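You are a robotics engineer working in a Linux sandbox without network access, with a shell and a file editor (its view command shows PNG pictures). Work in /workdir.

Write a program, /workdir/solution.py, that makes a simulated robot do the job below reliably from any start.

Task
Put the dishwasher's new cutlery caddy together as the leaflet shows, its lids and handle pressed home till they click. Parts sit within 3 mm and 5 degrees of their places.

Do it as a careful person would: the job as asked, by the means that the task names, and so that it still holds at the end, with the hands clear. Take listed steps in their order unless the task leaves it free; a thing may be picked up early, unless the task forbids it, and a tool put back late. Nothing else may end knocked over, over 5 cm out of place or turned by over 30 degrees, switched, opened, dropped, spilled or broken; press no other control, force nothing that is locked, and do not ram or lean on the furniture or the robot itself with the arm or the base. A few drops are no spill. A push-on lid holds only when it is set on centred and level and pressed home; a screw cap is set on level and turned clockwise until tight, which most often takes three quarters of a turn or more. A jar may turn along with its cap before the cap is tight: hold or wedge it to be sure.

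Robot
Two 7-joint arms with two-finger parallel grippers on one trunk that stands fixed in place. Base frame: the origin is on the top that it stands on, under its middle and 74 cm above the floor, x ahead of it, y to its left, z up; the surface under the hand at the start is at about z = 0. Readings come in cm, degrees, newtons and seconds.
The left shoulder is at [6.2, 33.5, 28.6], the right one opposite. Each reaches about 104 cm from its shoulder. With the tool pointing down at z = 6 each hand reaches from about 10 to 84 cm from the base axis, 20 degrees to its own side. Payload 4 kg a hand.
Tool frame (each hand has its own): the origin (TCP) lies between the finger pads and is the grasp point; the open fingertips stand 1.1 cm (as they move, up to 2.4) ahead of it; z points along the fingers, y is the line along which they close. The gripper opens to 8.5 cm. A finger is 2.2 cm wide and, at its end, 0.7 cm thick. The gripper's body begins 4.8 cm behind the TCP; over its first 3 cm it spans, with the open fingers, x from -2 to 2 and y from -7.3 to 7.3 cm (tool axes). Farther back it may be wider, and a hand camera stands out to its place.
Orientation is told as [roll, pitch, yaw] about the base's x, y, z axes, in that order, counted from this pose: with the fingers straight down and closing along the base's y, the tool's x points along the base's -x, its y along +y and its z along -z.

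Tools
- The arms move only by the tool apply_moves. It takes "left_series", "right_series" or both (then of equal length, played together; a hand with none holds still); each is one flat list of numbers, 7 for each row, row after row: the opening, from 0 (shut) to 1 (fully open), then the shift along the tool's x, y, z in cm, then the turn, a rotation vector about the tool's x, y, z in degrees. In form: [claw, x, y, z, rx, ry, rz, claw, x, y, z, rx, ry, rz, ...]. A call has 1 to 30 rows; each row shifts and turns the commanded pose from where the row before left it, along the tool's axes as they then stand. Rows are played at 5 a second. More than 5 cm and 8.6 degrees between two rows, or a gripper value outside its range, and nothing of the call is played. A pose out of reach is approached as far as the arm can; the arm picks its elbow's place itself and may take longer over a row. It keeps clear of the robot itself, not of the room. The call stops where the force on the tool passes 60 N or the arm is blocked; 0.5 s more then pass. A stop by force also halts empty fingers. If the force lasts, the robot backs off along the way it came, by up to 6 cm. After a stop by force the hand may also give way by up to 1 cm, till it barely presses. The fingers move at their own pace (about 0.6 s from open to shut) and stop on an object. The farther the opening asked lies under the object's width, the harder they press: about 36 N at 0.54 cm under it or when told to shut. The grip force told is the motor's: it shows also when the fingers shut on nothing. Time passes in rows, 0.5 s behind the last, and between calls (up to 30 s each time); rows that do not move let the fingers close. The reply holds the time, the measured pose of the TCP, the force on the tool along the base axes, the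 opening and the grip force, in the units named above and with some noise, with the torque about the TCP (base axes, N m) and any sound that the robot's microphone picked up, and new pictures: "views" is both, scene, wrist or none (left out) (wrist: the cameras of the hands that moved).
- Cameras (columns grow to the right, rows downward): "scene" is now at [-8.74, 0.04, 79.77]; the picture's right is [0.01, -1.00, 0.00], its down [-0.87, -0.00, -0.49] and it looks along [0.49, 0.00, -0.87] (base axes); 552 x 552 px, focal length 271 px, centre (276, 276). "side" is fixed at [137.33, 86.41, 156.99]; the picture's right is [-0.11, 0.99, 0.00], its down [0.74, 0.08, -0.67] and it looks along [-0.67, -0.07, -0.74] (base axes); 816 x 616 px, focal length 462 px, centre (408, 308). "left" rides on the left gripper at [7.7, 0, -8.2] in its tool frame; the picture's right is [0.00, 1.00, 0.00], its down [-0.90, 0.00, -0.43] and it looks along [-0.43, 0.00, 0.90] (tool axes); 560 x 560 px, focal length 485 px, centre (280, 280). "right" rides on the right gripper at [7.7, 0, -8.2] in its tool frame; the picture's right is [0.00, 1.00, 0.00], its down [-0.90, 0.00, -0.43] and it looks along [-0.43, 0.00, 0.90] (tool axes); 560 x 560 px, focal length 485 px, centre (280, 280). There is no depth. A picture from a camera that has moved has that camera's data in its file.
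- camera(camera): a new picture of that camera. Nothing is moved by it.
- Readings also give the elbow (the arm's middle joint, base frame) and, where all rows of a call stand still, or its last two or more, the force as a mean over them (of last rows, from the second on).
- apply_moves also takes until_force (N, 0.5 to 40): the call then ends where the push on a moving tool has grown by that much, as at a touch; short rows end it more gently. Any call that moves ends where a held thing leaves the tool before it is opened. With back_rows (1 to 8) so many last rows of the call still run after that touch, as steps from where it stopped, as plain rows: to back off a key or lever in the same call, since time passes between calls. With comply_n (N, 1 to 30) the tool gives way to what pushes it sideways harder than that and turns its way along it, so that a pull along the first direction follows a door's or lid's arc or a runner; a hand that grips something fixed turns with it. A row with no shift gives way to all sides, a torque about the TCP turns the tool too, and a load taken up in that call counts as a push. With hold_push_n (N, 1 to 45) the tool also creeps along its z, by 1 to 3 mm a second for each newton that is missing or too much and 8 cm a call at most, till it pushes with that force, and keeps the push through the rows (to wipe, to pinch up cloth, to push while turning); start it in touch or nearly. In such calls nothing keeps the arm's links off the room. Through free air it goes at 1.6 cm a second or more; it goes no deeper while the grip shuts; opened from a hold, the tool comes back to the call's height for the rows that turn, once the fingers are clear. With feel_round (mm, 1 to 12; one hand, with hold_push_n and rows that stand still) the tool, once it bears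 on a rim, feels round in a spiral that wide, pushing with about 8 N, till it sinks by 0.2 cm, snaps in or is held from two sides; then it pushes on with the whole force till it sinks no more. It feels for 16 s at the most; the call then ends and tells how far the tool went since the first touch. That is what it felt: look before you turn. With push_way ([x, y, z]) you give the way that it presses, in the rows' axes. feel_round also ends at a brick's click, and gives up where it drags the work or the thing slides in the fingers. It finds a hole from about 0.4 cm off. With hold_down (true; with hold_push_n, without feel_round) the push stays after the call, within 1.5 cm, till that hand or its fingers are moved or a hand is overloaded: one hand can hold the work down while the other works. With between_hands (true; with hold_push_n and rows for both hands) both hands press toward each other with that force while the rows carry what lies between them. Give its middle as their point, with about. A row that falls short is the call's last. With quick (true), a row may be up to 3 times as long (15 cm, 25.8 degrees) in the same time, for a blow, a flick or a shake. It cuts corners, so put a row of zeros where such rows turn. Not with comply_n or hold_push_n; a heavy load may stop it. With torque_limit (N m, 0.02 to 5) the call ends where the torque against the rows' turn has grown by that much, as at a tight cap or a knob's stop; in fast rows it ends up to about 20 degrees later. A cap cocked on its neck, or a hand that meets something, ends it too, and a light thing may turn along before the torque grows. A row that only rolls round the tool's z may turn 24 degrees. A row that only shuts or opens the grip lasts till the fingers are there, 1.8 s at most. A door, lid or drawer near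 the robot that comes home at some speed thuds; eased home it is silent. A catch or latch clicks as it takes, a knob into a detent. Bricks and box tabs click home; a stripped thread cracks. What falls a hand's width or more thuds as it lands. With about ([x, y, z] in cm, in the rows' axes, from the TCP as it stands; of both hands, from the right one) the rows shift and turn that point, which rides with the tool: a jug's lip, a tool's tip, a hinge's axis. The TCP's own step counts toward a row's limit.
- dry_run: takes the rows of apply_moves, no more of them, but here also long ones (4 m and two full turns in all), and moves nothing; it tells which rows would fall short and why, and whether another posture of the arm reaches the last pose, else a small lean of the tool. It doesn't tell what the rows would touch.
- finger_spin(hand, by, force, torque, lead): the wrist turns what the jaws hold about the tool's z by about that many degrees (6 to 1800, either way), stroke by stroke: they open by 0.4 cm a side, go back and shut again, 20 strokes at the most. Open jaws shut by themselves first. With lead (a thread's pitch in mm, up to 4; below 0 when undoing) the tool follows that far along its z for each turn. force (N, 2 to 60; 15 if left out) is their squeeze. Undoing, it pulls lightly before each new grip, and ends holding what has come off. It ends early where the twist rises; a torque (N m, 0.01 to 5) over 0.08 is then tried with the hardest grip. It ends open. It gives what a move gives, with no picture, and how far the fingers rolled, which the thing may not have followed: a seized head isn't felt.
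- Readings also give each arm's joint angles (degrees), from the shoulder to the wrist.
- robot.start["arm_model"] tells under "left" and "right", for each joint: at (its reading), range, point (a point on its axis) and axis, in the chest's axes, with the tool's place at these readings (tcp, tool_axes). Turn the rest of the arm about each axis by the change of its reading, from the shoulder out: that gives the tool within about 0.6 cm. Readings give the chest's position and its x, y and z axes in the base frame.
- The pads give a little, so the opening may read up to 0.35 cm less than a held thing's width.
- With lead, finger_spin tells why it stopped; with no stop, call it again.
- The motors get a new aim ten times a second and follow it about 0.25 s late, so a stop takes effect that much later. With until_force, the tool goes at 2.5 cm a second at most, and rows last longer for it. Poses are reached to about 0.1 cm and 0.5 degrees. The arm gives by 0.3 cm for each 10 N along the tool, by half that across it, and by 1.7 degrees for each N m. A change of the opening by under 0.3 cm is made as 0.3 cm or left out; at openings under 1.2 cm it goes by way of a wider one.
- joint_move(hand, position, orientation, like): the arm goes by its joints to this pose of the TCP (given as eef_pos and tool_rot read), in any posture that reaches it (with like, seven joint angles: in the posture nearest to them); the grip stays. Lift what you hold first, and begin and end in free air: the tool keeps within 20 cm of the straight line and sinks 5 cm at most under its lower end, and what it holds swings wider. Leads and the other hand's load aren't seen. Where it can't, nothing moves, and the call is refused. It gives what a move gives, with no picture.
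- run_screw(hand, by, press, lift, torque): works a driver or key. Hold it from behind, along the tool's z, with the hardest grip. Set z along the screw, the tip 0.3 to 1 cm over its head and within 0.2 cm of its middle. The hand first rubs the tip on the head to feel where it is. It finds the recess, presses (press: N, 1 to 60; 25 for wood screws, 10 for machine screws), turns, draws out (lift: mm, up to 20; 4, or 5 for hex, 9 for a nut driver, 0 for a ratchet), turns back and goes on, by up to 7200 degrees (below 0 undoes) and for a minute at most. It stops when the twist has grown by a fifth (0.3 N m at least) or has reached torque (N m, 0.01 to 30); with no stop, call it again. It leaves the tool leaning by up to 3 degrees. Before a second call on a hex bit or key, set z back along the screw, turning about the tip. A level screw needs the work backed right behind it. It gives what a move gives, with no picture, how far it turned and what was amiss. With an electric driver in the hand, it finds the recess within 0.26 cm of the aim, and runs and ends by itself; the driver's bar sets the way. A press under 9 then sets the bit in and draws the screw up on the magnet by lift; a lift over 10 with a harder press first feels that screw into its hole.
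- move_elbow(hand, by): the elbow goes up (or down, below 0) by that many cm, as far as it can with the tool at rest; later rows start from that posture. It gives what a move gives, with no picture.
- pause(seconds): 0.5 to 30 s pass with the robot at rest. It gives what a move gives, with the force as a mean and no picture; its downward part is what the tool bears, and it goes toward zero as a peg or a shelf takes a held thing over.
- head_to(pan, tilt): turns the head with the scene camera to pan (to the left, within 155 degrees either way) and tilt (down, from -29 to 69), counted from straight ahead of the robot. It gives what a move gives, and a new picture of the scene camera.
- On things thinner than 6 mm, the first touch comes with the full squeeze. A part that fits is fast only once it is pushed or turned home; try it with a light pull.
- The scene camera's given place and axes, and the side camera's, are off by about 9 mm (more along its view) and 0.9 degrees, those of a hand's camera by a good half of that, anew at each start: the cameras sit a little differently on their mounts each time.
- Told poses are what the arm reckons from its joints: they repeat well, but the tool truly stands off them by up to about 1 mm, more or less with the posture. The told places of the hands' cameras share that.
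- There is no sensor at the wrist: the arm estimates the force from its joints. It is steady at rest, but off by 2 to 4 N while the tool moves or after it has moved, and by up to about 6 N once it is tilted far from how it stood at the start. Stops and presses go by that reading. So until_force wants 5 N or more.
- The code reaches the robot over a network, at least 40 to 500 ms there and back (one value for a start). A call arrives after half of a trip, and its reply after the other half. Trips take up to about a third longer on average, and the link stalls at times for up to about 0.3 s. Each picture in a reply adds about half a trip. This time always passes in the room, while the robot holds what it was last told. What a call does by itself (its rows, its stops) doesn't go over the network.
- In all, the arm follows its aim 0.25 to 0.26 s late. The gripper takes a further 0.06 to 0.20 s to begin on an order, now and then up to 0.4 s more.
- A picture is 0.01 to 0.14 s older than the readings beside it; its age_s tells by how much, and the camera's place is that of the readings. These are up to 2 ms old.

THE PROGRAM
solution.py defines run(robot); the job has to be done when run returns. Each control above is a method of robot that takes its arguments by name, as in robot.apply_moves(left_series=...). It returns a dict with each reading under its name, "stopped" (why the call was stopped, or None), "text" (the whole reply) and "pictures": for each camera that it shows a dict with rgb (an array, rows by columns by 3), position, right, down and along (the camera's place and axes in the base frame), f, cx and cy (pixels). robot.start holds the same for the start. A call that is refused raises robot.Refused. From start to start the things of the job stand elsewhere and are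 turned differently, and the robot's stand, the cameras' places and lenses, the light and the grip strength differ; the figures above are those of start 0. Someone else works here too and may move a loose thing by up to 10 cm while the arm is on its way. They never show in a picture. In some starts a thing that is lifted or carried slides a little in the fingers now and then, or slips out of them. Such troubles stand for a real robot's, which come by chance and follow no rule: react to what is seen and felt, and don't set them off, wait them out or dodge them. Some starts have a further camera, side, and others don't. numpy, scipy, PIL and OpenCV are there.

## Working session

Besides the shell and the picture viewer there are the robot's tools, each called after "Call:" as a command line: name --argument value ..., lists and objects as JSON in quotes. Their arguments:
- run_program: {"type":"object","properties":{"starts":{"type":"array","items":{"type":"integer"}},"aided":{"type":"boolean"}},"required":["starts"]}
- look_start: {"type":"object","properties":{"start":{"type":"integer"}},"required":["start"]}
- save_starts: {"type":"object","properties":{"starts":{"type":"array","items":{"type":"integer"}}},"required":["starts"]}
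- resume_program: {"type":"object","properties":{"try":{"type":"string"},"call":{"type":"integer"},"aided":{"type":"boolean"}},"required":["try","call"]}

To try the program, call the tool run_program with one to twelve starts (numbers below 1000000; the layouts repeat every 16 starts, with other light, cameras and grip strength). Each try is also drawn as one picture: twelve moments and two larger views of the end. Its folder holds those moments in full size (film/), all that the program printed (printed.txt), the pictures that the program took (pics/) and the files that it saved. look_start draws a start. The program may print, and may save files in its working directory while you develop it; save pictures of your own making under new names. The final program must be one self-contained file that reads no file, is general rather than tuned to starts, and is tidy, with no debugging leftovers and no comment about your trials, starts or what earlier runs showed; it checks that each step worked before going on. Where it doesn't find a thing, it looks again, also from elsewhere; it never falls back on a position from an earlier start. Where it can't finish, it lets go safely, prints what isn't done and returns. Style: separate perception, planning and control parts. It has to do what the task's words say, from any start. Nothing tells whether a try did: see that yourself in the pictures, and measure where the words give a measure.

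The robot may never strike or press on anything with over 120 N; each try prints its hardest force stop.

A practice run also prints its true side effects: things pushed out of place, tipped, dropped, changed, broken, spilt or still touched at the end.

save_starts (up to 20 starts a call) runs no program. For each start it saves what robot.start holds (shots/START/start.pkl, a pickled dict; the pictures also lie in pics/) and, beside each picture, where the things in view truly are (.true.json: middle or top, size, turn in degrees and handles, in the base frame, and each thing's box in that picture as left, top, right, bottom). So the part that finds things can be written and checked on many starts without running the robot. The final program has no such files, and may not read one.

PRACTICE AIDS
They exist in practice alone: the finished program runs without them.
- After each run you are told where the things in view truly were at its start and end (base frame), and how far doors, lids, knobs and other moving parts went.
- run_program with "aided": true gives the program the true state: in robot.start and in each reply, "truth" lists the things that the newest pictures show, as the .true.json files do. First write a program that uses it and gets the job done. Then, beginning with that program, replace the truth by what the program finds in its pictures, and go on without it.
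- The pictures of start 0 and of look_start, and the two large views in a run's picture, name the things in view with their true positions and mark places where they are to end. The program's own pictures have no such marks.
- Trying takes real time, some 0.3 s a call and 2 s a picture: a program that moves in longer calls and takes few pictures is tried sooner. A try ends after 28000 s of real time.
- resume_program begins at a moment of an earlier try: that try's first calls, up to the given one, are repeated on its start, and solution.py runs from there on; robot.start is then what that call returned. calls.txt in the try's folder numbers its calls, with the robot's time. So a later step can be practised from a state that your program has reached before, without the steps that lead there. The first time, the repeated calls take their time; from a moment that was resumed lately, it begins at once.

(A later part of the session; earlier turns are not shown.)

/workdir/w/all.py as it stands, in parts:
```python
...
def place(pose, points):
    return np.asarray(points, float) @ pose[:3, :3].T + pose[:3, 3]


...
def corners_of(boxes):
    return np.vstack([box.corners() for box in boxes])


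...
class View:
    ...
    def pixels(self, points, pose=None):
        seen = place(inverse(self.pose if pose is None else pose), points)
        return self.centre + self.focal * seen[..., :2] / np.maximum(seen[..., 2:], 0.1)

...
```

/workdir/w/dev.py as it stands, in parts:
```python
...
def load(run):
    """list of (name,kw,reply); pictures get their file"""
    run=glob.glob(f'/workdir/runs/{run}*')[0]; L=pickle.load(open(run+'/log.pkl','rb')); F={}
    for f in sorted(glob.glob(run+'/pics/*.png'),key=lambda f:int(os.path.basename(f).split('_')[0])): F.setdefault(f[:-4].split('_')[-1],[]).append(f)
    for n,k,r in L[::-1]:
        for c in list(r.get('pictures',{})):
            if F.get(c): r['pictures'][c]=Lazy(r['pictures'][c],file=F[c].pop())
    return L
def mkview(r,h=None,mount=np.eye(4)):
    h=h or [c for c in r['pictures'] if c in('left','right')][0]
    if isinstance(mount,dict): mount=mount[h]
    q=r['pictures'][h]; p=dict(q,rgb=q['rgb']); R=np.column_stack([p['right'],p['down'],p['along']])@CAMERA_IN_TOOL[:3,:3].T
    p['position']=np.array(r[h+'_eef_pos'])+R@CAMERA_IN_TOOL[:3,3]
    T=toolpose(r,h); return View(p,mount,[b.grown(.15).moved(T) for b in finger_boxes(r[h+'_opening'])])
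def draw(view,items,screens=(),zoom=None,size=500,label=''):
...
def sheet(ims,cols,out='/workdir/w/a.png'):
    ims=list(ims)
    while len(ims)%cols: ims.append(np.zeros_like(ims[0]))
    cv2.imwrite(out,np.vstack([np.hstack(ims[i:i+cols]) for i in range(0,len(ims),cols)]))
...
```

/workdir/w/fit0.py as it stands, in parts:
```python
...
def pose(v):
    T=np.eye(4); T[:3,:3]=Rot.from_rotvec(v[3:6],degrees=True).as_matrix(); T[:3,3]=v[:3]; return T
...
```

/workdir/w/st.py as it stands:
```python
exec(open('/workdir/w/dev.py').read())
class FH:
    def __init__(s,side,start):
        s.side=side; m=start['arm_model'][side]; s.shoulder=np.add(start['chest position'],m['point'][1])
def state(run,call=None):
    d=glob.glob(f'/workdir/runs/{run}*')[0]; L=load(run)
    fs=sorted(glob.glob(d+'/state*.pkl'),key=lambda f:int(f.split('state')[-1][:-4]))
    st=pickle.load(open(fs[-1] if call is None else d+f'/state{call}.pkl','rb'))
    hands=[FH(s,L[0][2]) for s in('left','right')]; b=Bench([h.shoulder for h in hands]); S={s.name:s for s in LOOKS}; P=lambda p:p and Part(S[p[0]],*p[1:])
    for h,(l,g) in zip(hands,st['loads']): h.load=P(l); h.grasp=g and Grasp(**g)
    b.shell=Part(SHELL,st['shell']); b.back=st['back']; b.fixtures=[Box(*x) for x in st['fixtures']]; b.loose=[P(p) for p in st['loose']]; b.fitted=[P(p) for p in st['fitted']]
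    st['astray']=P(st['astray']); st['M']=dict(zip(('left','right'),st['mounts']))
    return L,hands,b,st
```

Call:
run_program --starts '[0,1,2,3,4,5,6,7,8,9]' --aided true

```text
start 0: the program ran to its end; ended at 207 s after 98 calls; force stops 0; side effects: none; picture: runs/021_start0/film.png
truly, at the start (base frame, cm): long divider middle [37.8, -28.0, 5.3], turned -90.0 degrees; cross divider middle [26.5, -28.8, 5.3], turned -90.0 degrees; cross divider middle [26.5, -19.3, 5.3], turned -90.0 degrees; cross divider middle [26.5, -37.8, 5.3], turned -90.0 degrees; blue grid lid middle [31.2, 39.0, 2.0], turned -116.0 degrees; blue grid lid middle [22.2, 38.3, 2.0], turned 87.0 degrees; blue grid lid middle [41.0, 34.5, 2.0], turned -90.0 degrees; blue grid lid middle [35.3, 25.0, 2.0], turned 65.0 degrees; orange grid lid middle [20.4, 9.7, 2.0], turned -73.0 degrees; orange grid lid middle [22.3, -10.5, 2.0], turned 41.0 degrees; caddy handle middle [45.0, -26.0, 5.9], turned -90.0 degrees; caddy leaflet middle [59.5, 0.0, 13.3], turned -90.0 degrees; cutlery caddy shell middle [36.0, 0.0, 5.6], turned -90.0 degrees; brown parts board middle [33.5, 0.0, 1.5], turned -90.0 degrees
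truly, at the end (base frame, cm): long divider middle [36.0, 0.0, 5.7], turned -90.0 degrees; cross divider middle [26.3, -28.7, 5.3], turned -90.0 degrees; cross divider middle [36.0, -0.1, 5.7], turned -90.0 degrees; cross divider middle [26.5, -37.8, 5.3], turned -90.0 degrees; blue grid lid middle [31.2, 39.0, 2.0], turned -116.0 degrees; blue grid lid middle [22.2, 38.3, 2.0], turned 87.0 degrees; blue grid lid middle [41.0, 34.5, 2.0], turned -90.0 degrees; blue grid lid middle [35.3, 25.0, 2.0], turned 65.0 degrees; orange grid lid middle [20.4, 9.7, 2.0], turned -73.0 degrees; orange grid lid middle [22.3, -10.5, 2.0], turned 41.0 degrees; caddy handle middle [45.0, -26.0, 5.9], turned -90.0 degrees; teal t-shirt middle [31.1, -56.7, 3.2], its own corners (two of the hem, then the upper outer ends) [[31.5, -64.6, 0.1], [30.7, -57.4, 0.1], [40.9, -51.8, 0.1], [23.4, -62.2, 0.1]], the middle of its top edge [33.3, -48.3, 0.5], 21% lying open; cutlery caddy shell middle [36.0, -0.1, 5.6], turned -90.0 degrees; brown parts board middle [33.5, 0.0, 1.5], turned -90.0 degrees
EXC Trouble('the right arm did not get to its goal (out of reach)')
calls 98 real 350 cpu 36

start 1: the program ran to its end; ended at 349 s after 137 calls; force stops 0; side effects: none; picture: runs/021_start1/film.png
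truly, at the start (base frame, cm): long divider middle [37.8, -28.0, 5.3], turned -90.0 degrees; cross divider middle [26.5, -28.8, 5.3], turned -90.0 degrees; cross divider middle [26.5, -19.3, 5.3], turned -90.0 degrees; cross divider middle [26.5, -37.8, 5.3], turned -90.0 degrees; blue grid lid middle [32.0, 34.5, 2.0], turned -90.0 degrees; blue grid lid middle [21.9, 37.3, 2.0], turned 178.0 degrees; blue grid lid middle [39.9, 38.5, 2.0], turned -112.0 degrees; blue grid lid middle [36.7, 25.8, 2.0], turned -98.0 degrees; orange grid lid middle [23.6, 6.6, 2.0], turned 127.0 degrees; orange grid lid middle [12.0, -10.9, 1.2], turned 132.0 degrees; caddy handle middle [45.0, -26.0, 5.9], turned -90.0 degrees; cutlery caddy shell middle [36.0, 0.0, 5.6], turned -90.0 degrees; caddy leaflet middle [59.4, 1.0, 13.3], turned -90.0 degrees; brown parts board middle [33.5, 0.0, 1.5], turned -90.0 degrees
truly, at the end (base frame, cm): long divider middle [36.0, 0.0, 5.7], turned -90.0 degrees; cross divider middle [35.9, 5.9, 5.7], turned -90.0 degrees; cross divider middle [36.0, 0.0, 5.7], turned -90.0 degrees; cross divider middle [36.0, -5.9, 5.7], turned -90.0 degrees; blue grid lid middle [32.0, 34.5, 2.0], turned -90.0 degrees; blue grid lid middle [21.9, 37.3, 2.0], turned 178.0 degrees; blue grid lid middle [39.9, 38.5, 2.0], turned -112.0 degrees; blue grid lid middle [27.1, 23.8, 2.0], turned -100.0 degrees; orange grid lid middle [23.6, 6.6, 2.0], turned 127.0 degrees; orange grid lid middle [12.0, -10.9, 1.2], turned 132.0 degrees; caddy handle middle [45.0, -26.0, 5.9], turned -90.0 degrees; teal t-shirt middle [31.1, -56.7, 3.2], its own corners (two of the hem, then the upper outer ends) [[31.5, -64.6, 0.1], [30.7, -57.4, 0.1], [40.9, -51.8, 0.1],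 [23.4, -62.2, 0.1]], the middle of its top edge [33.3, -48.3, 0.5], 21% lying open; cutlery caddy shell middle [36.0, 0.0, 5.6], turned -90.0 degrees; brown parts board middle [33.5, 0.0, 1.5], turned -90.0 degrees; caddy leaflet middle [59.4, 1.0, 13.3], turned -90.0 degrees
EXC UnboundLocalError("cannot access local variable 'h' where it is not associated with a value")
calls 137 real 493 cpu 38

start 2: the program ran to its end; ended at 306 s after 134 calls; force stops 0; side effects: none; picture: runs/021_start2/film.png
truly, at the start (base frame, cm): long divider middle [37.8, -23.0, 5.3], turned -90.0 degrees; cross divider middle [26.5, -23.8, 5.3], turned -90.0 degrees; cross divider middle [26.5, -14.3, 5.3], turned -90.0 degrees; cross divider middle [26.5, -32.8, 5.3], turned -90.0 degrees; blue grid lid middle [33.0, 30.3, 2.0], turned 113.0 degrees; blue grid lid middle [16.8, 42.6, 1.6], turned 98.0 degrees; blue grid lid middle [41.0, 39.5, 2.0], turned -90.0 degrees; blue grid lid middle [31.7, 43.9, 2.0], turned -12.0 degrees; orange grid lid middle [22.7, 7.5, 2.0], turned -90.0 degrees; orange grid lid middle [17.1, -7.1, 1.7], turned 143.0 degrees; caddy handle middle [45.0, -21.0, 5.9], turned -90.0 degrees; caddy leaflet middle [60.4, 6.2, 13.3], turned -90.0 degrees; cutlery caddy shell middle [36.0, 5.0, 5.6], turned -90.0 degrees; brown parts board middle [33.5, 5.0, 1.5], turned -90.0 degrees
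truly, at the end (base frame, cm): long divider middle [33.7, 3.5, 8.3], turned -119.0 degrees; cross divider middle [26.5, -23.8, 5.3], turned -90.0 degrees; cross divider middle [26.5, -14.3, 5.3], turned -90.0 degrees; cross divider middle [26.5, -32.8, 5.3], turned -90.0 degrees; blue grid lid middle [39.8, 24.8, 1.9], turned 160.0 degrees; blue grid lid middle [16.8, 42.6, 1.6], turned 98.0 degrees; blue grid lid middle [41.0, 39.5, 2.0], turned -90.0 degrees; blue grid lid middle [31.7, 43.9, 2.0], turned -12.0 degrees; orange grid lid middle [23.0, 7.3, 2.0], turned -86.0 degrees; orange grid lid middle [17.1, -7.1, 1.7], turned 143.0 degrees; caddy handle middle [45.0, -14.6, 5.9], turned -90.0 degrees; caddy leaflet middle [60.4, 6.2, 13.3], turned -90.0 degrees; cutlery caddy shell middle [36.0, 5.1, 5.6], turned -90.0 degrees; brown parts board middle [33.5, 5.0, 1.5], turned -90.0 degrees
calls 134 real 412 cpu 43

start 3: the program ran to its end; ended at 425 s after 202 calls; force stops 0; side effects: none; picture: runs/021_start3/film.png
truly, at the start (base frame, cm): long divider middle [37.8, -38.0, 5.3], turned -90.0 degrees; cross divider middle [26.5, -38.8, 5.3], turned -90.0 degrees; cross divider middle [26.5, -29.3, 5.3], turned -90.0 degrees; cross divider middle [26.5, -47.8, 5.3], turned -90.0 degrees; blue grid lid middle [32.7, 27.1, 2.0], turned -17.0 degrees; blue grid lid middle [17.1, 30.7, 1.6], turned -5.0 degrees; blue grid lid middle [42.3, 28.8, 2.0], turned 29.0 degrees; blue grid lid middle [35.4, 15.2, 2.0], turned -175.0 degrees; orange grid lid middle [20.7, -4.8, 2.0], turned 143.0 degrees; orange grid lid middle [17.6, -22.4, 1.7], turned 116.0 degrees; caddy handle middle [45.0, -36.0, 5.9], turned -90.0 degrees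; caddy leaflet middle [59.5, -10.0, 13.3], turned -90.0 degrees; cutlery caddy shell middle [36.0, -10.0, 5.6], turned -90.0 degrees; brown parts board middle [33.5, -10.0, 1.5], turned -90.0 degrees
truly, at the end (base frame, cm): long divider middle [36.0, -10.0, 5.7], turned 90.0 degrees; cross divider middle [36.0, -4.1, 5.7], turned -90.0 degrees; cross divider middle [36.0, -10.1, 5.7], turned -90.0 degrees; cross divider middle [36.4, -17.7, 10.5], turned 126.0 degrees; blue grid lid middle [32.7, 27.1, 2.0], turned -17.0 degrees; blue grid lid middle [17.1, 30.7, 1.6], turned -6.0 degrees; blue grid lid middle [42.3, 28.8, 2.0], turned 29.0 degrees; blue grid lid middle [38.0, 8.2, 2.0], turned -145.0 degrees; orange grid lid middle [27.3, -4.6, 2.0], turned 90.0 degrees; orange grid lid middle [17.6, -22.4, 1.7], turned 116.0 degrees; caddy handle middle [45.0, -36.0, 5.9], turned -90.0 degrees; cutlery caddy shell middle [36.0, -10.0, 5.6], turned -90.0 degrees; caddy leaflet middle [59.5, -10.0, 13.3], turned -90.0 degrees; brown parts board middle [33.5, -10.0, 1.5], turned -90.0 degrees
calls 202 real 624 cpu 44

start 4: the program ran to its end; ended at 184 s after 70 calls; force stops 0; side effects: none; picture: runs/021_start4/film.png
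truly, at the start (base frame, cm): long divider middle [32.8, -28.0, 5.3], turned -90.0 degrees; cross divider middle [21.5, -28.8, 5.3], turned -90.0 degrees; cross divider middle [21.5, -19.3, 5.3], turned -90.0 degrees; cross divider middle [21.5, -37.8, 5.3], turned -90.0 degrees; blue grid lid middle [27.7, 40.5, 2.0], turned -156.0 degrees; blue grid lid middle [15.8, 41.8, 1.7], turned -148.0 degrees; blue grid lid middle [35.4, 31.9, 2.0], turned 7.0 degrees; blue grid lid middle [36.0, 24.0, 2.0], turned -90.0 degrees; orange grid lid middle [17.4, 5.4, 2.0], turned -88.0 degrees; orange grid lid middle [8.1, -17.0, 1.2], turned 14.0 degrees; caddy handle middle [40.0, -26.0, 5.9], turned -90.0 degrees; caddy leaflet middle [54.5, 0.0, 13.3], turned -90.0 degrees; cutlery caddy shell middle [31.0, 0.0, 5.6], turned -90.0 degrees; brown parts board middle [28.5, 0.0, 1.5], turned -90.0 degrees
truly, at the end (base frame, cm): long divider middle [29.4, -2.5, 8.3], turned -111.0 degrees; cross divider middle [21.5, -28.8, 5.3], turned -90.0 degrees; cross divider middle [21.5, -19.3, 5.3], turned -90.0 degrees; cross divider middle [21.5, -37.8, 5.3], turned -90.0 degrees; blue grid lid middle [27.7, 40.5, 2.0], turned -156.0 degrees; blue grid lid middle [15.8, 41.8, 1.7], turned -148.0 degrees; blue grid lid middle [35.4, 31.9, 2.0], turned 7.0 degrees; blue grid lid middle [28.2, 18.8, 2.0], turned -82.0 degrees; orange grid lid middle [17.4, 5.4, 2.0], turned -88.0 degrees; orange grid lid middle [8.1, -17.0, 1.2], turned 14.0 degrees; caddy handle middle [40.0, -26.0, 5.9], turned -90.0 degrees; teal t-shirt middle [26.1, -56.7, 3.2], its own corners (two of the hem, then the upper outer ends) [[26.5, -64.6, 0.1], [25.7, -57.4, 0.1], [35.9, -51.8, 0.1],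 [18.4, -62.2, 0.1]], the middle of its top edge [28.3, -48.3, 0.5], 21% lying open; cutlery caddy shell middle [31.0, 0.1, 5.6], turned -90.0 degrees; caddy leaflet middle [54.5, 0.0, 13.3], turned -90.0 degrees; brown parts board middle [28.5, 0.0, 1.5], turned -90.0 degrees
EXC UnboundLocalError("cannot access local variable 'h' where it is not associated with a value")
calls 70 real 303 cpu 44

start 5: the program ran to its end; ended at 365 s after 167 calls; force stops 0; side effects: none; picture: runs/021_start5/film.png
truly, at the start (base frame, cm): long divider middle [37.8, -23.0, 5.3], turned -90.0 degrees; cross divider middle [26.5, -23.8, 5.3], turned -90.0 degrees; cross divider middle [26.5, -14.3, 5.3], turned -90.0 degrees; cross divider middle [26.5, -32.8, 5.3], turned -90.0 degrees; blue grid lid middle [38.6, 47.2, 1.7], turned 93.0 degrees; blue grid lid middle [26.1, 46.4, 1.9], turned 22.0 degrees; blue grid lid middle [41.0, 39.5, 2.0], turned -90.0 degrees; blue grid lid middle [41.0, 29.0, 2.0], turned -90.0 degrees; orange grid lid middle [22.1, 10.4, 2.0], turned -18.0 degrees; orange grid lid middle [13.1, -11.2, 1.2], turned 111.0 degrees; caddy handle middle [45.0, -21.0, 5.9], turned -90.0 degrees; caddy leaflet middle [59.5, 5.0, 13.3], turned -90.0 degrees; cutlery caddy shell middle [36.0, 5.0, 5.6], turned -90.0 degrees; brown parts board middle [33.5, 5.0, 1.5], turned -90.0 degrees
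truly, at the end (base frame, cm): long divider middle [35.9, 5.0, 5.7], turned -90.0 degrees; cross divider middle [36.0, 10.9, 5.7], turned -90.0 degrees; cross divider middle [36.0, 5.0, 5.7], turned -90.0 degrees; cross divider middle [36.0, -1.7, 10.2], turned -90.0 degrees; blue grid lid middle [38.6, 47.2, 1.7], turned 92.0 degrees; blue grid lid middle [26.1, 46.4, 1.9], turned 22.0 degrees; blue grid lid middle [41.0, 39.5, 2.0], turned -90.0 degrees; blue grid lid middle [44.2, 22.9, 1.9], turned 102.0 degrees; orange grid lid middle [22.1, 10.4, 2.0], turned -21.0 degrees; orange grid lid middle [13.1, -11.2, 1.2], turned 111.0 degrees; caddy handle middle [45.0, -21.0, 5.9], turned -90.0 degrees; teal t-shirt middle [31.1, -51.7, 3.2], its own corners (two of the hem, then the upper outer ends) [[31.5, -59.6, 0.1], [30.7, -52.4, 0.1], [40.9, -46.8, 0.1], [23.4, -57.2, 0.1]], the middle of its top edge [33.3, -43.3, 0.5], 21% lying open; cutlery caddy shell middle [36.0, 5.0, 5.6], turned -90.0 degrees; brown parts board middle [33.5, 5.0, 1.5], turned -90.0 degrees
EXC Trouble('the left arm did not get to its goal (out of reach)')
calls 167 real 522 cpu 43

start 6: the program ran to its end; ended at 434 s after 210 calls; force stops 0; side effects: none; picture: runs/021_start6/film.png
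truly, at the start (base frame, cm): long divider middle [37.8, -38.0, 5.3], turned -90.0 degrees; cross divider middle [26.5, -38.8, 5.3], turned -90.0 degrees; cross divider middle [26.5, -29.3, 5.3], turned -90.0 degrees; cross divider middle [26.5, -47.8, 5.3], turned -90.0 degrees; blue grid lid middle [39.7, 22.3, 2.0], turned 81.0 degrees; blue grid lid middle [22.7, 31.8, 1.8], turned -45.0 degrees; blue grid lid middle [40.0, 31.6, 1.8], turned 10.0 degrees; blue grid lid middle [37.4, 13.9, 2.0], turned 165.0 degrees; orange grid lid middle [22.6, -0.7, 2.0], turned -144.0 degrees; orange grid lid middle [19.8, -19.8, 2.0], turned 148.0 degrees; caddy handle middle [45.0, -36.0, 5.9], turned -90.0 degrees; cutlery caddy shell middle [36.0, -10.0, 5.6], turned -90.0 degrees; caddy leaflet middle [60.2, -12.4, 13.3], turned -90.0 degrees; brown parts board middle [33.5, -10.0, 1.5], turned -90.0 degrees
truly, at the end (base frame, cm): long divider middle [36.0, -10.0, 5.7], turned 90.0 degrees; cross divider middle [36.0, -4.1, 5.7], turned -90.0 degrees; cross divider middle [36.0, -10.0, 5.7], turned -90.0 degrees; cross divider middle [36.1, -15.8, 5.7], turned -90.0 degrees; blue grid lid middle [39.7, 22.3, 2.0], turned 81.0 degrees; blue grid lid middle [22.7, 31.8, 1.8], turned -45.0 degrees; blue grid lid middle [40.0, 31.6, 1.8], turned 10.0 degrees; blue grid lid middle [38.9, -6.3, 11.2], turned -91.0 degrees; orange grid lid middle [22.6, -0.7, 2.0], turned -144.0 degrees; orange grid lid middle [32.8, -19.1, 10.6], turned 141.0 degrees; caddy handle middle [35.1, -9.2, 13.7], turned 81.0 degrees; caddy leaflet middle [60.2, -12.4, 13.3], turned -90.0 degrees; cutlery caddy shell middle [36.0, -10.0, 5.6], turned -90.0 degrees; brown parts board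 middle [33.5, -10.0, 1.5], turned -90.0 degrees
calls 210 real 612 cpu 45

start 7: the program ran to its end; ended at 350 s after 138 calls; force stops 0; side effects: none; picture: runs/021_start7/film.png
truly, at the start (base frame, cm): long divider middle [37.8, -23.0, 5.3], turned -90.0 degrees; cross divider middle [26.5, -23.8, 5.3], turned -90.0 degrees; cross divider middle [26.5, -14.3, 5.3], turned -90.0 degrees; cross divider middle [26.5, -32.8, 5.3], turned -90.0 degrees; blue grid lid middle [32.0, 39.5, 2.0], turned -90.0 degrees; blue grid lid middle [21.9, 44.8, 2.0], turned -40.0 degrees; blue grid lid middle [40.9, 41.7, 2.0], turned 45.0 degrees; blue grid lid middle [37.9, 28.8, 2.0], turned -132.0 degrees; orange grid lid middle [21.3, 10.4, 2.0], turned 148.0 degrees; orange grid lid middle [24.9, -8.5, 2.0], turned 161.0 degrees; caddy handle middle [45.0, -21.0, 5.9], turned -90.0 degrees; caddy leaflet middle [59.5, 5.0, 13.3], turned -90.0 degrees; cutlery caddy shell middle [36.0, 5.0, 5.6], turned -90.0 degrees; brown parts board middle [33.5, 5.0, 1.5], turned -90.0 degrees
truly, at the end (base frame, cm): long divider middle [35.7, 1.6, 6.5], turned -90.0 degrees; cross divider middle [26.5, -23.8, 5.3], turned -90.0 degrees; cross divider middle [26.5, -14.3, 5.3], turned -90.0 degrees; cross divider middle [26.5, -32.8, 5.3], turned -90.0 degrees; blue grid lid middle [32.0, 39.5, 2.0], turned -90.0 degrees; blue grid lid middle [21.9, 44.8, 2.0], turned -40.0 degrees; blue grid lid middle [40.9, 41.7, 2.0], turned 45.0 degrees; blue grid lid middle [37.8, 28.8, 2.0], turned -132.0 degrees; orange grid lid middle [21.3, 10.4, 2.0], turned 148.0 degrees; orange grid lid middle [35.0, 13.1, 2.9], turned 180.0 degrees; caddy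 handle middle [46.5, -8.1, 3.4], turned -92.0 degrees; caddy leaflet middle [59.6, 5.0, 13.3], turned -90.0 degrees; cutlery caddy shell middle [36.0, 5.0, 5.6], turned -90.0 degrees; teal t-shirt middle [31.1, -51.7, 3.2], its own corners (two of the hem, then the upper outer ends) [[31.5, -59.6, 0.1], [30.7, -52.4, 0.1], [40.9, -46.8, 0.1], [23.4, -57.2, 0.1]], the middle of its top edge [33.3, -43.3, 0.5], 21% lying open; brown parts board middle [33.5, 5.0, 1.5], turned -90.0 degrees
calls 138 real 460 cpu 43

start 8: the program ran to its end; ended at 364 s after 174 calls; force stops 0; side effects: none; picture: runs/021_start8/film.png
truly, at the start (base frame, cm): long divider middle [37.8, -28.0, 5.3], turned -90.0 degrees; cross divider middle [26.5, -28.8, 5.3], turned -90.0 degrees; cross divider middle [26.5, -19.3, 5.3], turned -90.0 degrees; cross divider middle [26.5, -37.8, 5.3], turned -90.0 degrees; blue grid lid middle [31.8, 38.6, 2.0], turned -78.0 degrees; blue grid lid middle [20.1, 36.4, 2.0], turned 6.0 degrees; blue grid lid middle [40.2, 37.6, 2.0], turned -170.0 degrees; blue grid lid middle [35.0, 20.9, 2.0], turned -117.0 degrees; orange grid lid middle [22.7, 2.5, 2.0], turned -90.0 degrees; orange grid lid middle [25.4, -11.8, 2.0], turned 81.0 degrees; caddy handle middle [45.0, -26.0, 5.9], turned -90.0 degrees; caddy leaflet middle [60.1, 8.1, 13.3], turned -90.0 degrees; cutlery caddy shell middle [36.0, 0.0, 5.6], turned -90.0 degrees; brown parts board middle [33.5, 0.0, 1.5], turned -90.0 degrees
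truly, at the end (base frame, cm): long divider middle [36.0, 0.0, 5.7], turned -90.0 degrees; cross divider middle [36.1, 5.9, 5.7], turned -90.0 degrees; cross divider middle [36.1, 0.0, 5.7], turned -90.0 degrees; cross divider middle [36.5, -6.9, 10.5], turned -180.0 degrees; blue grid lid middle [31.8, 38.6, 2.0], turned -78.0 degrees; blue grid lid middle [20.1, 36.4, 2.0], turned 6.0 degrees; blue grid lid middle [40.2, 37.6, 2.0], turned -170.0 degrees; blue grid lid middle [35.0, 21.4, 2.0], turned -116.0 degrees; orange grid lid middle [22.9, 2.2, 2.0], turned -90.0 degrees; orange grid lid middle [25.4, -11.8, 2.0], turned 81.0 degrees; caddy handle middle [45.0, -26.0, 5.9], turned -90.0 degrees; cutlery caddy shell middle [36.0, 0.0, 5.6], turned -90.0 degrees; brown parts board middle [33.5, 0.0, 1.5], turned -90.0 degrees; teal t-shirt middle [31.1, -56.7, 3.2], its own corners (two of the hem, then the upper outer ends) [[31.5, -64.6, 0.1], [30.7, -57.4, 0.1], [40.9, -51.8, 0.1], [23.4, -62.2, 0.1]], the middle of its top edge [33.3, -48.3, 0.5], 21% lying open; caddy leaflet middle [60.1, 8.1, 13.3], turned -90.0 degrees
calls 174 real 517 cpu 41

start 9: the program ran to its end; ended at 366 s after 142 calls; force stops 0; side effects: none; picture: runs/021_start9/film.png
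truly, at the start (base frame, cm): long divider middle [37.8, -28.0, 5.3], turned -90.0 degrees; cross divider middle [26.5, -28.8, 5.3], turned -90.0 degrees; cross divider middle [26.5, -19.3, 5.3], turned -90.0 degrees; cross divider middle [26.5, -37.8, 5.3], turned -90.0 degrees; blue grid lid middle [32.0, 34.5, 2.0], turned -90.0 degrees; blue grid lid middle [18.6, 38.0, 1.9], turned 82.0 degrees; blue grid lid middle [40.5, 41.5, 1.9], turned 166.0 degrees; blue grid lid middle [40.8, 28.5, 2.0], turned -113.0 degrees; orange grid lid middle [24.5, 10.2, 2.0], turned 134.0 degrees; orange grid lid middle [13.5, -12.2, 1.2], turned 13.0 degrees; caddy handle middle [45.0, -26.0, 5.9], turned -90.0 degrees; cutlery caddy shell middle [36.0, 0.0, 5.6], turned -90.0 degrees; caddy leaflet middle [60.0, -1.3, 13.3], turned -89.0 degrees; brown parts board middle [33.5, 0.0, 1.5], turned -90.0 degrees
truly, at the end (base frame, cm): long divider middle [36.0, 0.0, 5.7], turned -90.0 degrees; cross divider middle [36.0, 5.9, 5.7], turned -90.0 degrees; cross divider middle [36.0, 0.0, 5.7], turned -90.0 degrees; cross divider middle [35.9, -5.9, 5.7], turned -90.0 degrees; blue grid lid middle [32.0, 34.5, 2.0], turned -90.0 degrees; blue grid lid middle [18.6, 38.0, 1.9], turned 82.0 degrees; blue grid lid middle [40.5, 41.5, 1.9], turned 166.0 degrees; blue grid lid middle [41.5, 21.1, 2.0], turned -107.0 degrees; orange grid lid middle [24.5, 10.2, 2.0], turned 134.0 degrees; orange grid lid middle [13.5, -12.2, 1.2], turned 13.0 degrees; caddy handle middle [45.0, -26.0, 5.9], turned -90.0 degrees; teal t-shirt middle [31.1, -56.7, 3.2], its own corners (two of the hem, then the upper outer ends) [[31.5, -64.6, 0.1], [30.7, -57.4, 0.1], [40.9, -51.8, 0.1], [23.4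, -62.2, 0.1]], the middle of its top edge [33.3, -48.3, 0.5], 21% lying open; caddy leaflet middle [60.0, -1.3, 13.3], turned -89.0 degrees; cutlery caddy shell middle [36.0, 0.0, 5.6], turned -90.0 degrees; brown parts board middle [33.5, 0.0, 1.5], turned -90.0 degrees
EXC Trouble('the left arm did not get to its goal (out of reach)')
calls 142 real 523 cpu 40
```

```bash
cd /workdir; grep -H "^DROP" runs/021*/trace.txt | sed 's/runs.021_start//; s/.trace.txt:DROP//' | cut -c1-130; for s in 0 5 9 1 4; do echo "## $s"; grep -v "^ *File\|^    [a-z^~]\|^     *[~^]" runs/021_start$s/trace.txt | grep -B4 -m1 "^Traceback" | head -4| cut -c1-200; grep "^<run_path>" runs/021_start$s/trace.txt; done
```

```text
2 long divider A 9 10 [56, 60, 62, 64, 66] true [33.7, 3.5, 8.3] yaw -119.0 tilt 64
2 blue lid A 5 9 [79, 81, 83, 85, 87] true [39.8, 24.8, 1.9] yaw 160.0 tilt 152
2 orange lid A 2 8 [102, 104, 106, 108, 110] true [23.0, 7.3, 2.0] yaw -86.0 tilt 0
2 handle A 4 10 [126, 128, 130, 132, 134] true [45.0, -14.6, 5.9] yaw -90.0 tilt 0
3 cross divider B 9 11 [147, 149, 151, 153, 155] true [36.4, -17.7, 10.5] yaw 126.0 tilt 90
3 blue lid B 6 14 [170, 172, 174, 176, 178] true [38.0, 8.2, 2.0] yaw -145.0 tilt 0
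3 orange lid B 6 10 [194, 196, 198, 200, 202] true [27.3, -4.6, 2.0] yaw 90.0 tilt 0
4 long divider A 9 10 [54, 56, 58, 60, 62] true [29.4, -2.5, 8.3] yaw -111.0 tilt 68
5 cross divider B 11 12 [121, 123, 125, 127, 129] true [36.0, -1.7, 10.2] yaw -90.0 tilt 0
5 blue lid B 5 8 [146, 148, 150, 152, 154] true [44.2, 22.9, 1.9] yaw 102.0 tilt 152
6 blue lid C 15 16 [154, 158, 160, 162, 164] true [38.9, -6.3, 11.2] yaw -92.0 tilt 7
6 orange lid C 8 10 [178, 180, 182, 184, 186] true [32.8, -19.1, 10.7] yaw 136.0 tilt 92
6 handle C 24 27 [202, 204, 206, 208, 210] true [35.1, -9.2, 13.7] yaw 81.0 tilt 25
7 long divider A 7 10 [56, 60, 62, 64, 66] true [35.7, 1.6, 6.5] yaw -90.0 tilt 90
7 blue lid A 1 9 [80, 82, 84, 86, 88] true [37.8, 28.8, 2.0] yaw -132.0 tilt 0
7 orange lid A 8 12 [106, 108, 110, 112, 114] true [35.0, 13.1, 2.9] yaw 180.0 tilt 14
7 handle A 6 10 [128, 132, 134, 136, 138] true [46.5, -8.1, 3.4] yaw -92.0 tilt 80
8 cross divider B 9 12 [121, 123, 125, 127, 129] true [36.5, -6.9, 10.5] yaw -180.0 tilt 90
8 blue lid B 2 8 [144, 146, 148, 150, 152] true [35.0, 21.4, 2.0] yaw -116.0 tilt 0
8 orange lid B 1 6 [166, 168, 170, 172, 174] true [22.9, 2.2, 2.0] yaw -90.0 tilt 0
## 0
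   #91 t=199.4 opening(0.0) r [26.75 -28.86 9.09] rot[0.5, -12.2, 179.8] F[2.0, -3.4, -1.4] o=0.41
   #92 t=200.6 lift(4.0) r [26.72 -28.75 13.16] rot[0.2, -12.2, 179.8] F[0.6, -0.1, -1.2] o=0.41 | true [26.5, -28.8, 9.4] yaw -90.0 tilt 0 rel [0.58 0.04 3.72]
   !! 94 201.8 stopped in row 4 (right hand): the held thing left the tool; the commanded pose is now the measured one {}
   #96 t=203.9 lift(3.3) r [29.54 -25.57 26.09] rot[0.2, -12.1, 179.8] F[0.5, -0.5, -1.0] o=0.0
<run_path>.Trouble: the right arm did not get to its goal (out of reach)
## 5
   #160 t=353.8 opening(0.0) l [22.05 10.36 4.36] rot[0.0, -6.2, 71.8] F[0.2, 0.8, 1.0] o=0.47
   #161 t=355.1 lift(4.0) l [22.04 10.34 8.41] rot[0.0, -6.2, 71.8] F[-0.5, 0.8, -2.5] o=0.47 | true [22.1, 10.4, 6.0] yaw -18.0 tilt 0 rel [0.18 -0.04 2.40]
   !! 163 356.9 stopped in row 5 (left hand): the held thing left the tool; the commanded pose is now the measured one {'heard': 'thud'}
   #165 t=359.9 lift(8.1) l [23.50 10.88 26.02] rot[0.0, -6.0, 88.6] F[0.3, 1.4, -0.9] o=0.0
<run_path>.Trouble: the left arm did not get to its goal (out of reach)
## 9
   #135 t=352.1 opening(0.0) l [40.85 28.44 4.23] rot[-0.3, -0.3, 157.4] F[0.0, 0.1, 0.1] o=0.48
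   #136 t=353.7 lift(4.0) l [40.82 28.48 8.22] rot[-0.3, -0.3, 157.4] F[-0.2, -0.4, -1.4] o=0.48 | true [40.8, 28.5, 6.0] yaw -113.0 tilt 0 rel [-0.01 0.00 2.22]
   !! 138 356.4 stopped in row 7 (left hand): the held thing left the tool; the commanded pose is now the measured one {'heard': 'thud'}
   #140 t=359.9 lift(8.3) l [40.45 12.77 26.02] rot[-0.5, -0.2, 168.5] F[-0.7, 0.8, -0.3] o=0.0
<run_path>.Trouble: the left arm did not get to its goal (out of reach)
## 1
      #134 fit[take] blue lid 0.54/420 d[-0.00 0.00 -0.00 -0.00 0.01 -0.00] at[36.74 25.78 1.68]
      #134 fit[take] blue lid 0.02/191 d[0.00 -0.00 -0.00 -0.00 0.00 -0.00] at[36.74 25.78 1.67]
   #135 t=344.4 opening(2.0) l [36.79 25.92 8.02] rot[-0.3, 0.0, 172.3] F[2.4, -0.2, 1.0] o=2.03
   #137 t=349.1 lift(10.8) l [36.77 25.85 26.07] rot[-0.3, 0.1, 172.4] F[0.4, 0.0, -0.5] o=2.03
## 4
      #67 fit[take] blue lid 0.55/415 d[0.00 0.00 -0.00 -0.02 0.01 0.00] at[35.87 23.99 1.62]
      #67 fit[take] blue lid 0.03/186 d[0.00 0.00 0.00 -0.00 0.00 -0.00] at[35.87 23.99 1.62]
   #68 t=179.6 opening(2.0) l [35.95 24.03 8.11] rot[0.3, -0.1, -179.8] F[1.9, 1.3, -0.3] o=2.0
   #70 t=183.6 lift(10.7) l [35.89 24.06 25.96] rot[0.3, -0.1, -179.8] F[1.4, 0.7, -1.6] o=2.0
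```

```bash
cd /workdir; cat > w/cases.py <<'E'
exec(open('/workdir/w/st.py').read())
def cases(pat='021'):
    out=[]
    for f in sorted(glob.glob(f'/workdir/runs/{pat}*/case*.pkl'),key=lambda f:(f.split('/')[-2],int(f.split('case')[-1][:-4]))):
        run=f.split('/')[-2]; n=int(f.split('case')[-1][:-4]); c=pickle.load(open(f,'rb'))
        L,hands,b,st=state(run,n); lost=st['astray']; name=lost.shape.name
        ts=[t for t in c['truth'] if name.split()[0] in t['name'] and name.split()[-1] in t['name']]
        known=[p.pose[:2,3] for p in b.loose if p.shape is lost.shape]+[(b.shell.pose@p.pose)[:2,3] for p in b.fitted if p.shape is lost.shape]
        t=max(ts,key=lambda t:min([np.linalg.norm(np.array(t['centre'][:2])-k) for k in known]+[50])+ (abs(t['tilt'])>5)*10)
        out.append(dict(id=f"{run.split('start')[1]}:{name[:4]}",views=[mkview(L[k][2],mount=st['M']) for k in c['calls']],bench=b,lost=lost,true=t,hands=hands,st=st))
    return out
def mid(shape,pose):
    c=corners_of(shape.solids); return place(pose,(c.min(0)+c.max(0))/2)
E
cat > w/t7.py <<'E'
exec(open('/workdir/w/cases.py').read())
ims=[]
for c in cases():
    if c['true']['tilt']>5 or c['id']=='2:hand':
        v=c['views'][2]; p=v.pixels(np.array(c['true']['centre'])); w=c['lost'].shape.length*1.25*485/np.linalg.norm(v.pose[:3,3]-c['true']['centre'])+50
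        ims.append(draw(v,[],zoom=(*p,w),size=280,label=c['id']+' t%d'%c['true']['tilt']))
sheet(ims,5)
E
python3 w/t7.py
```

```text
(no output)
```

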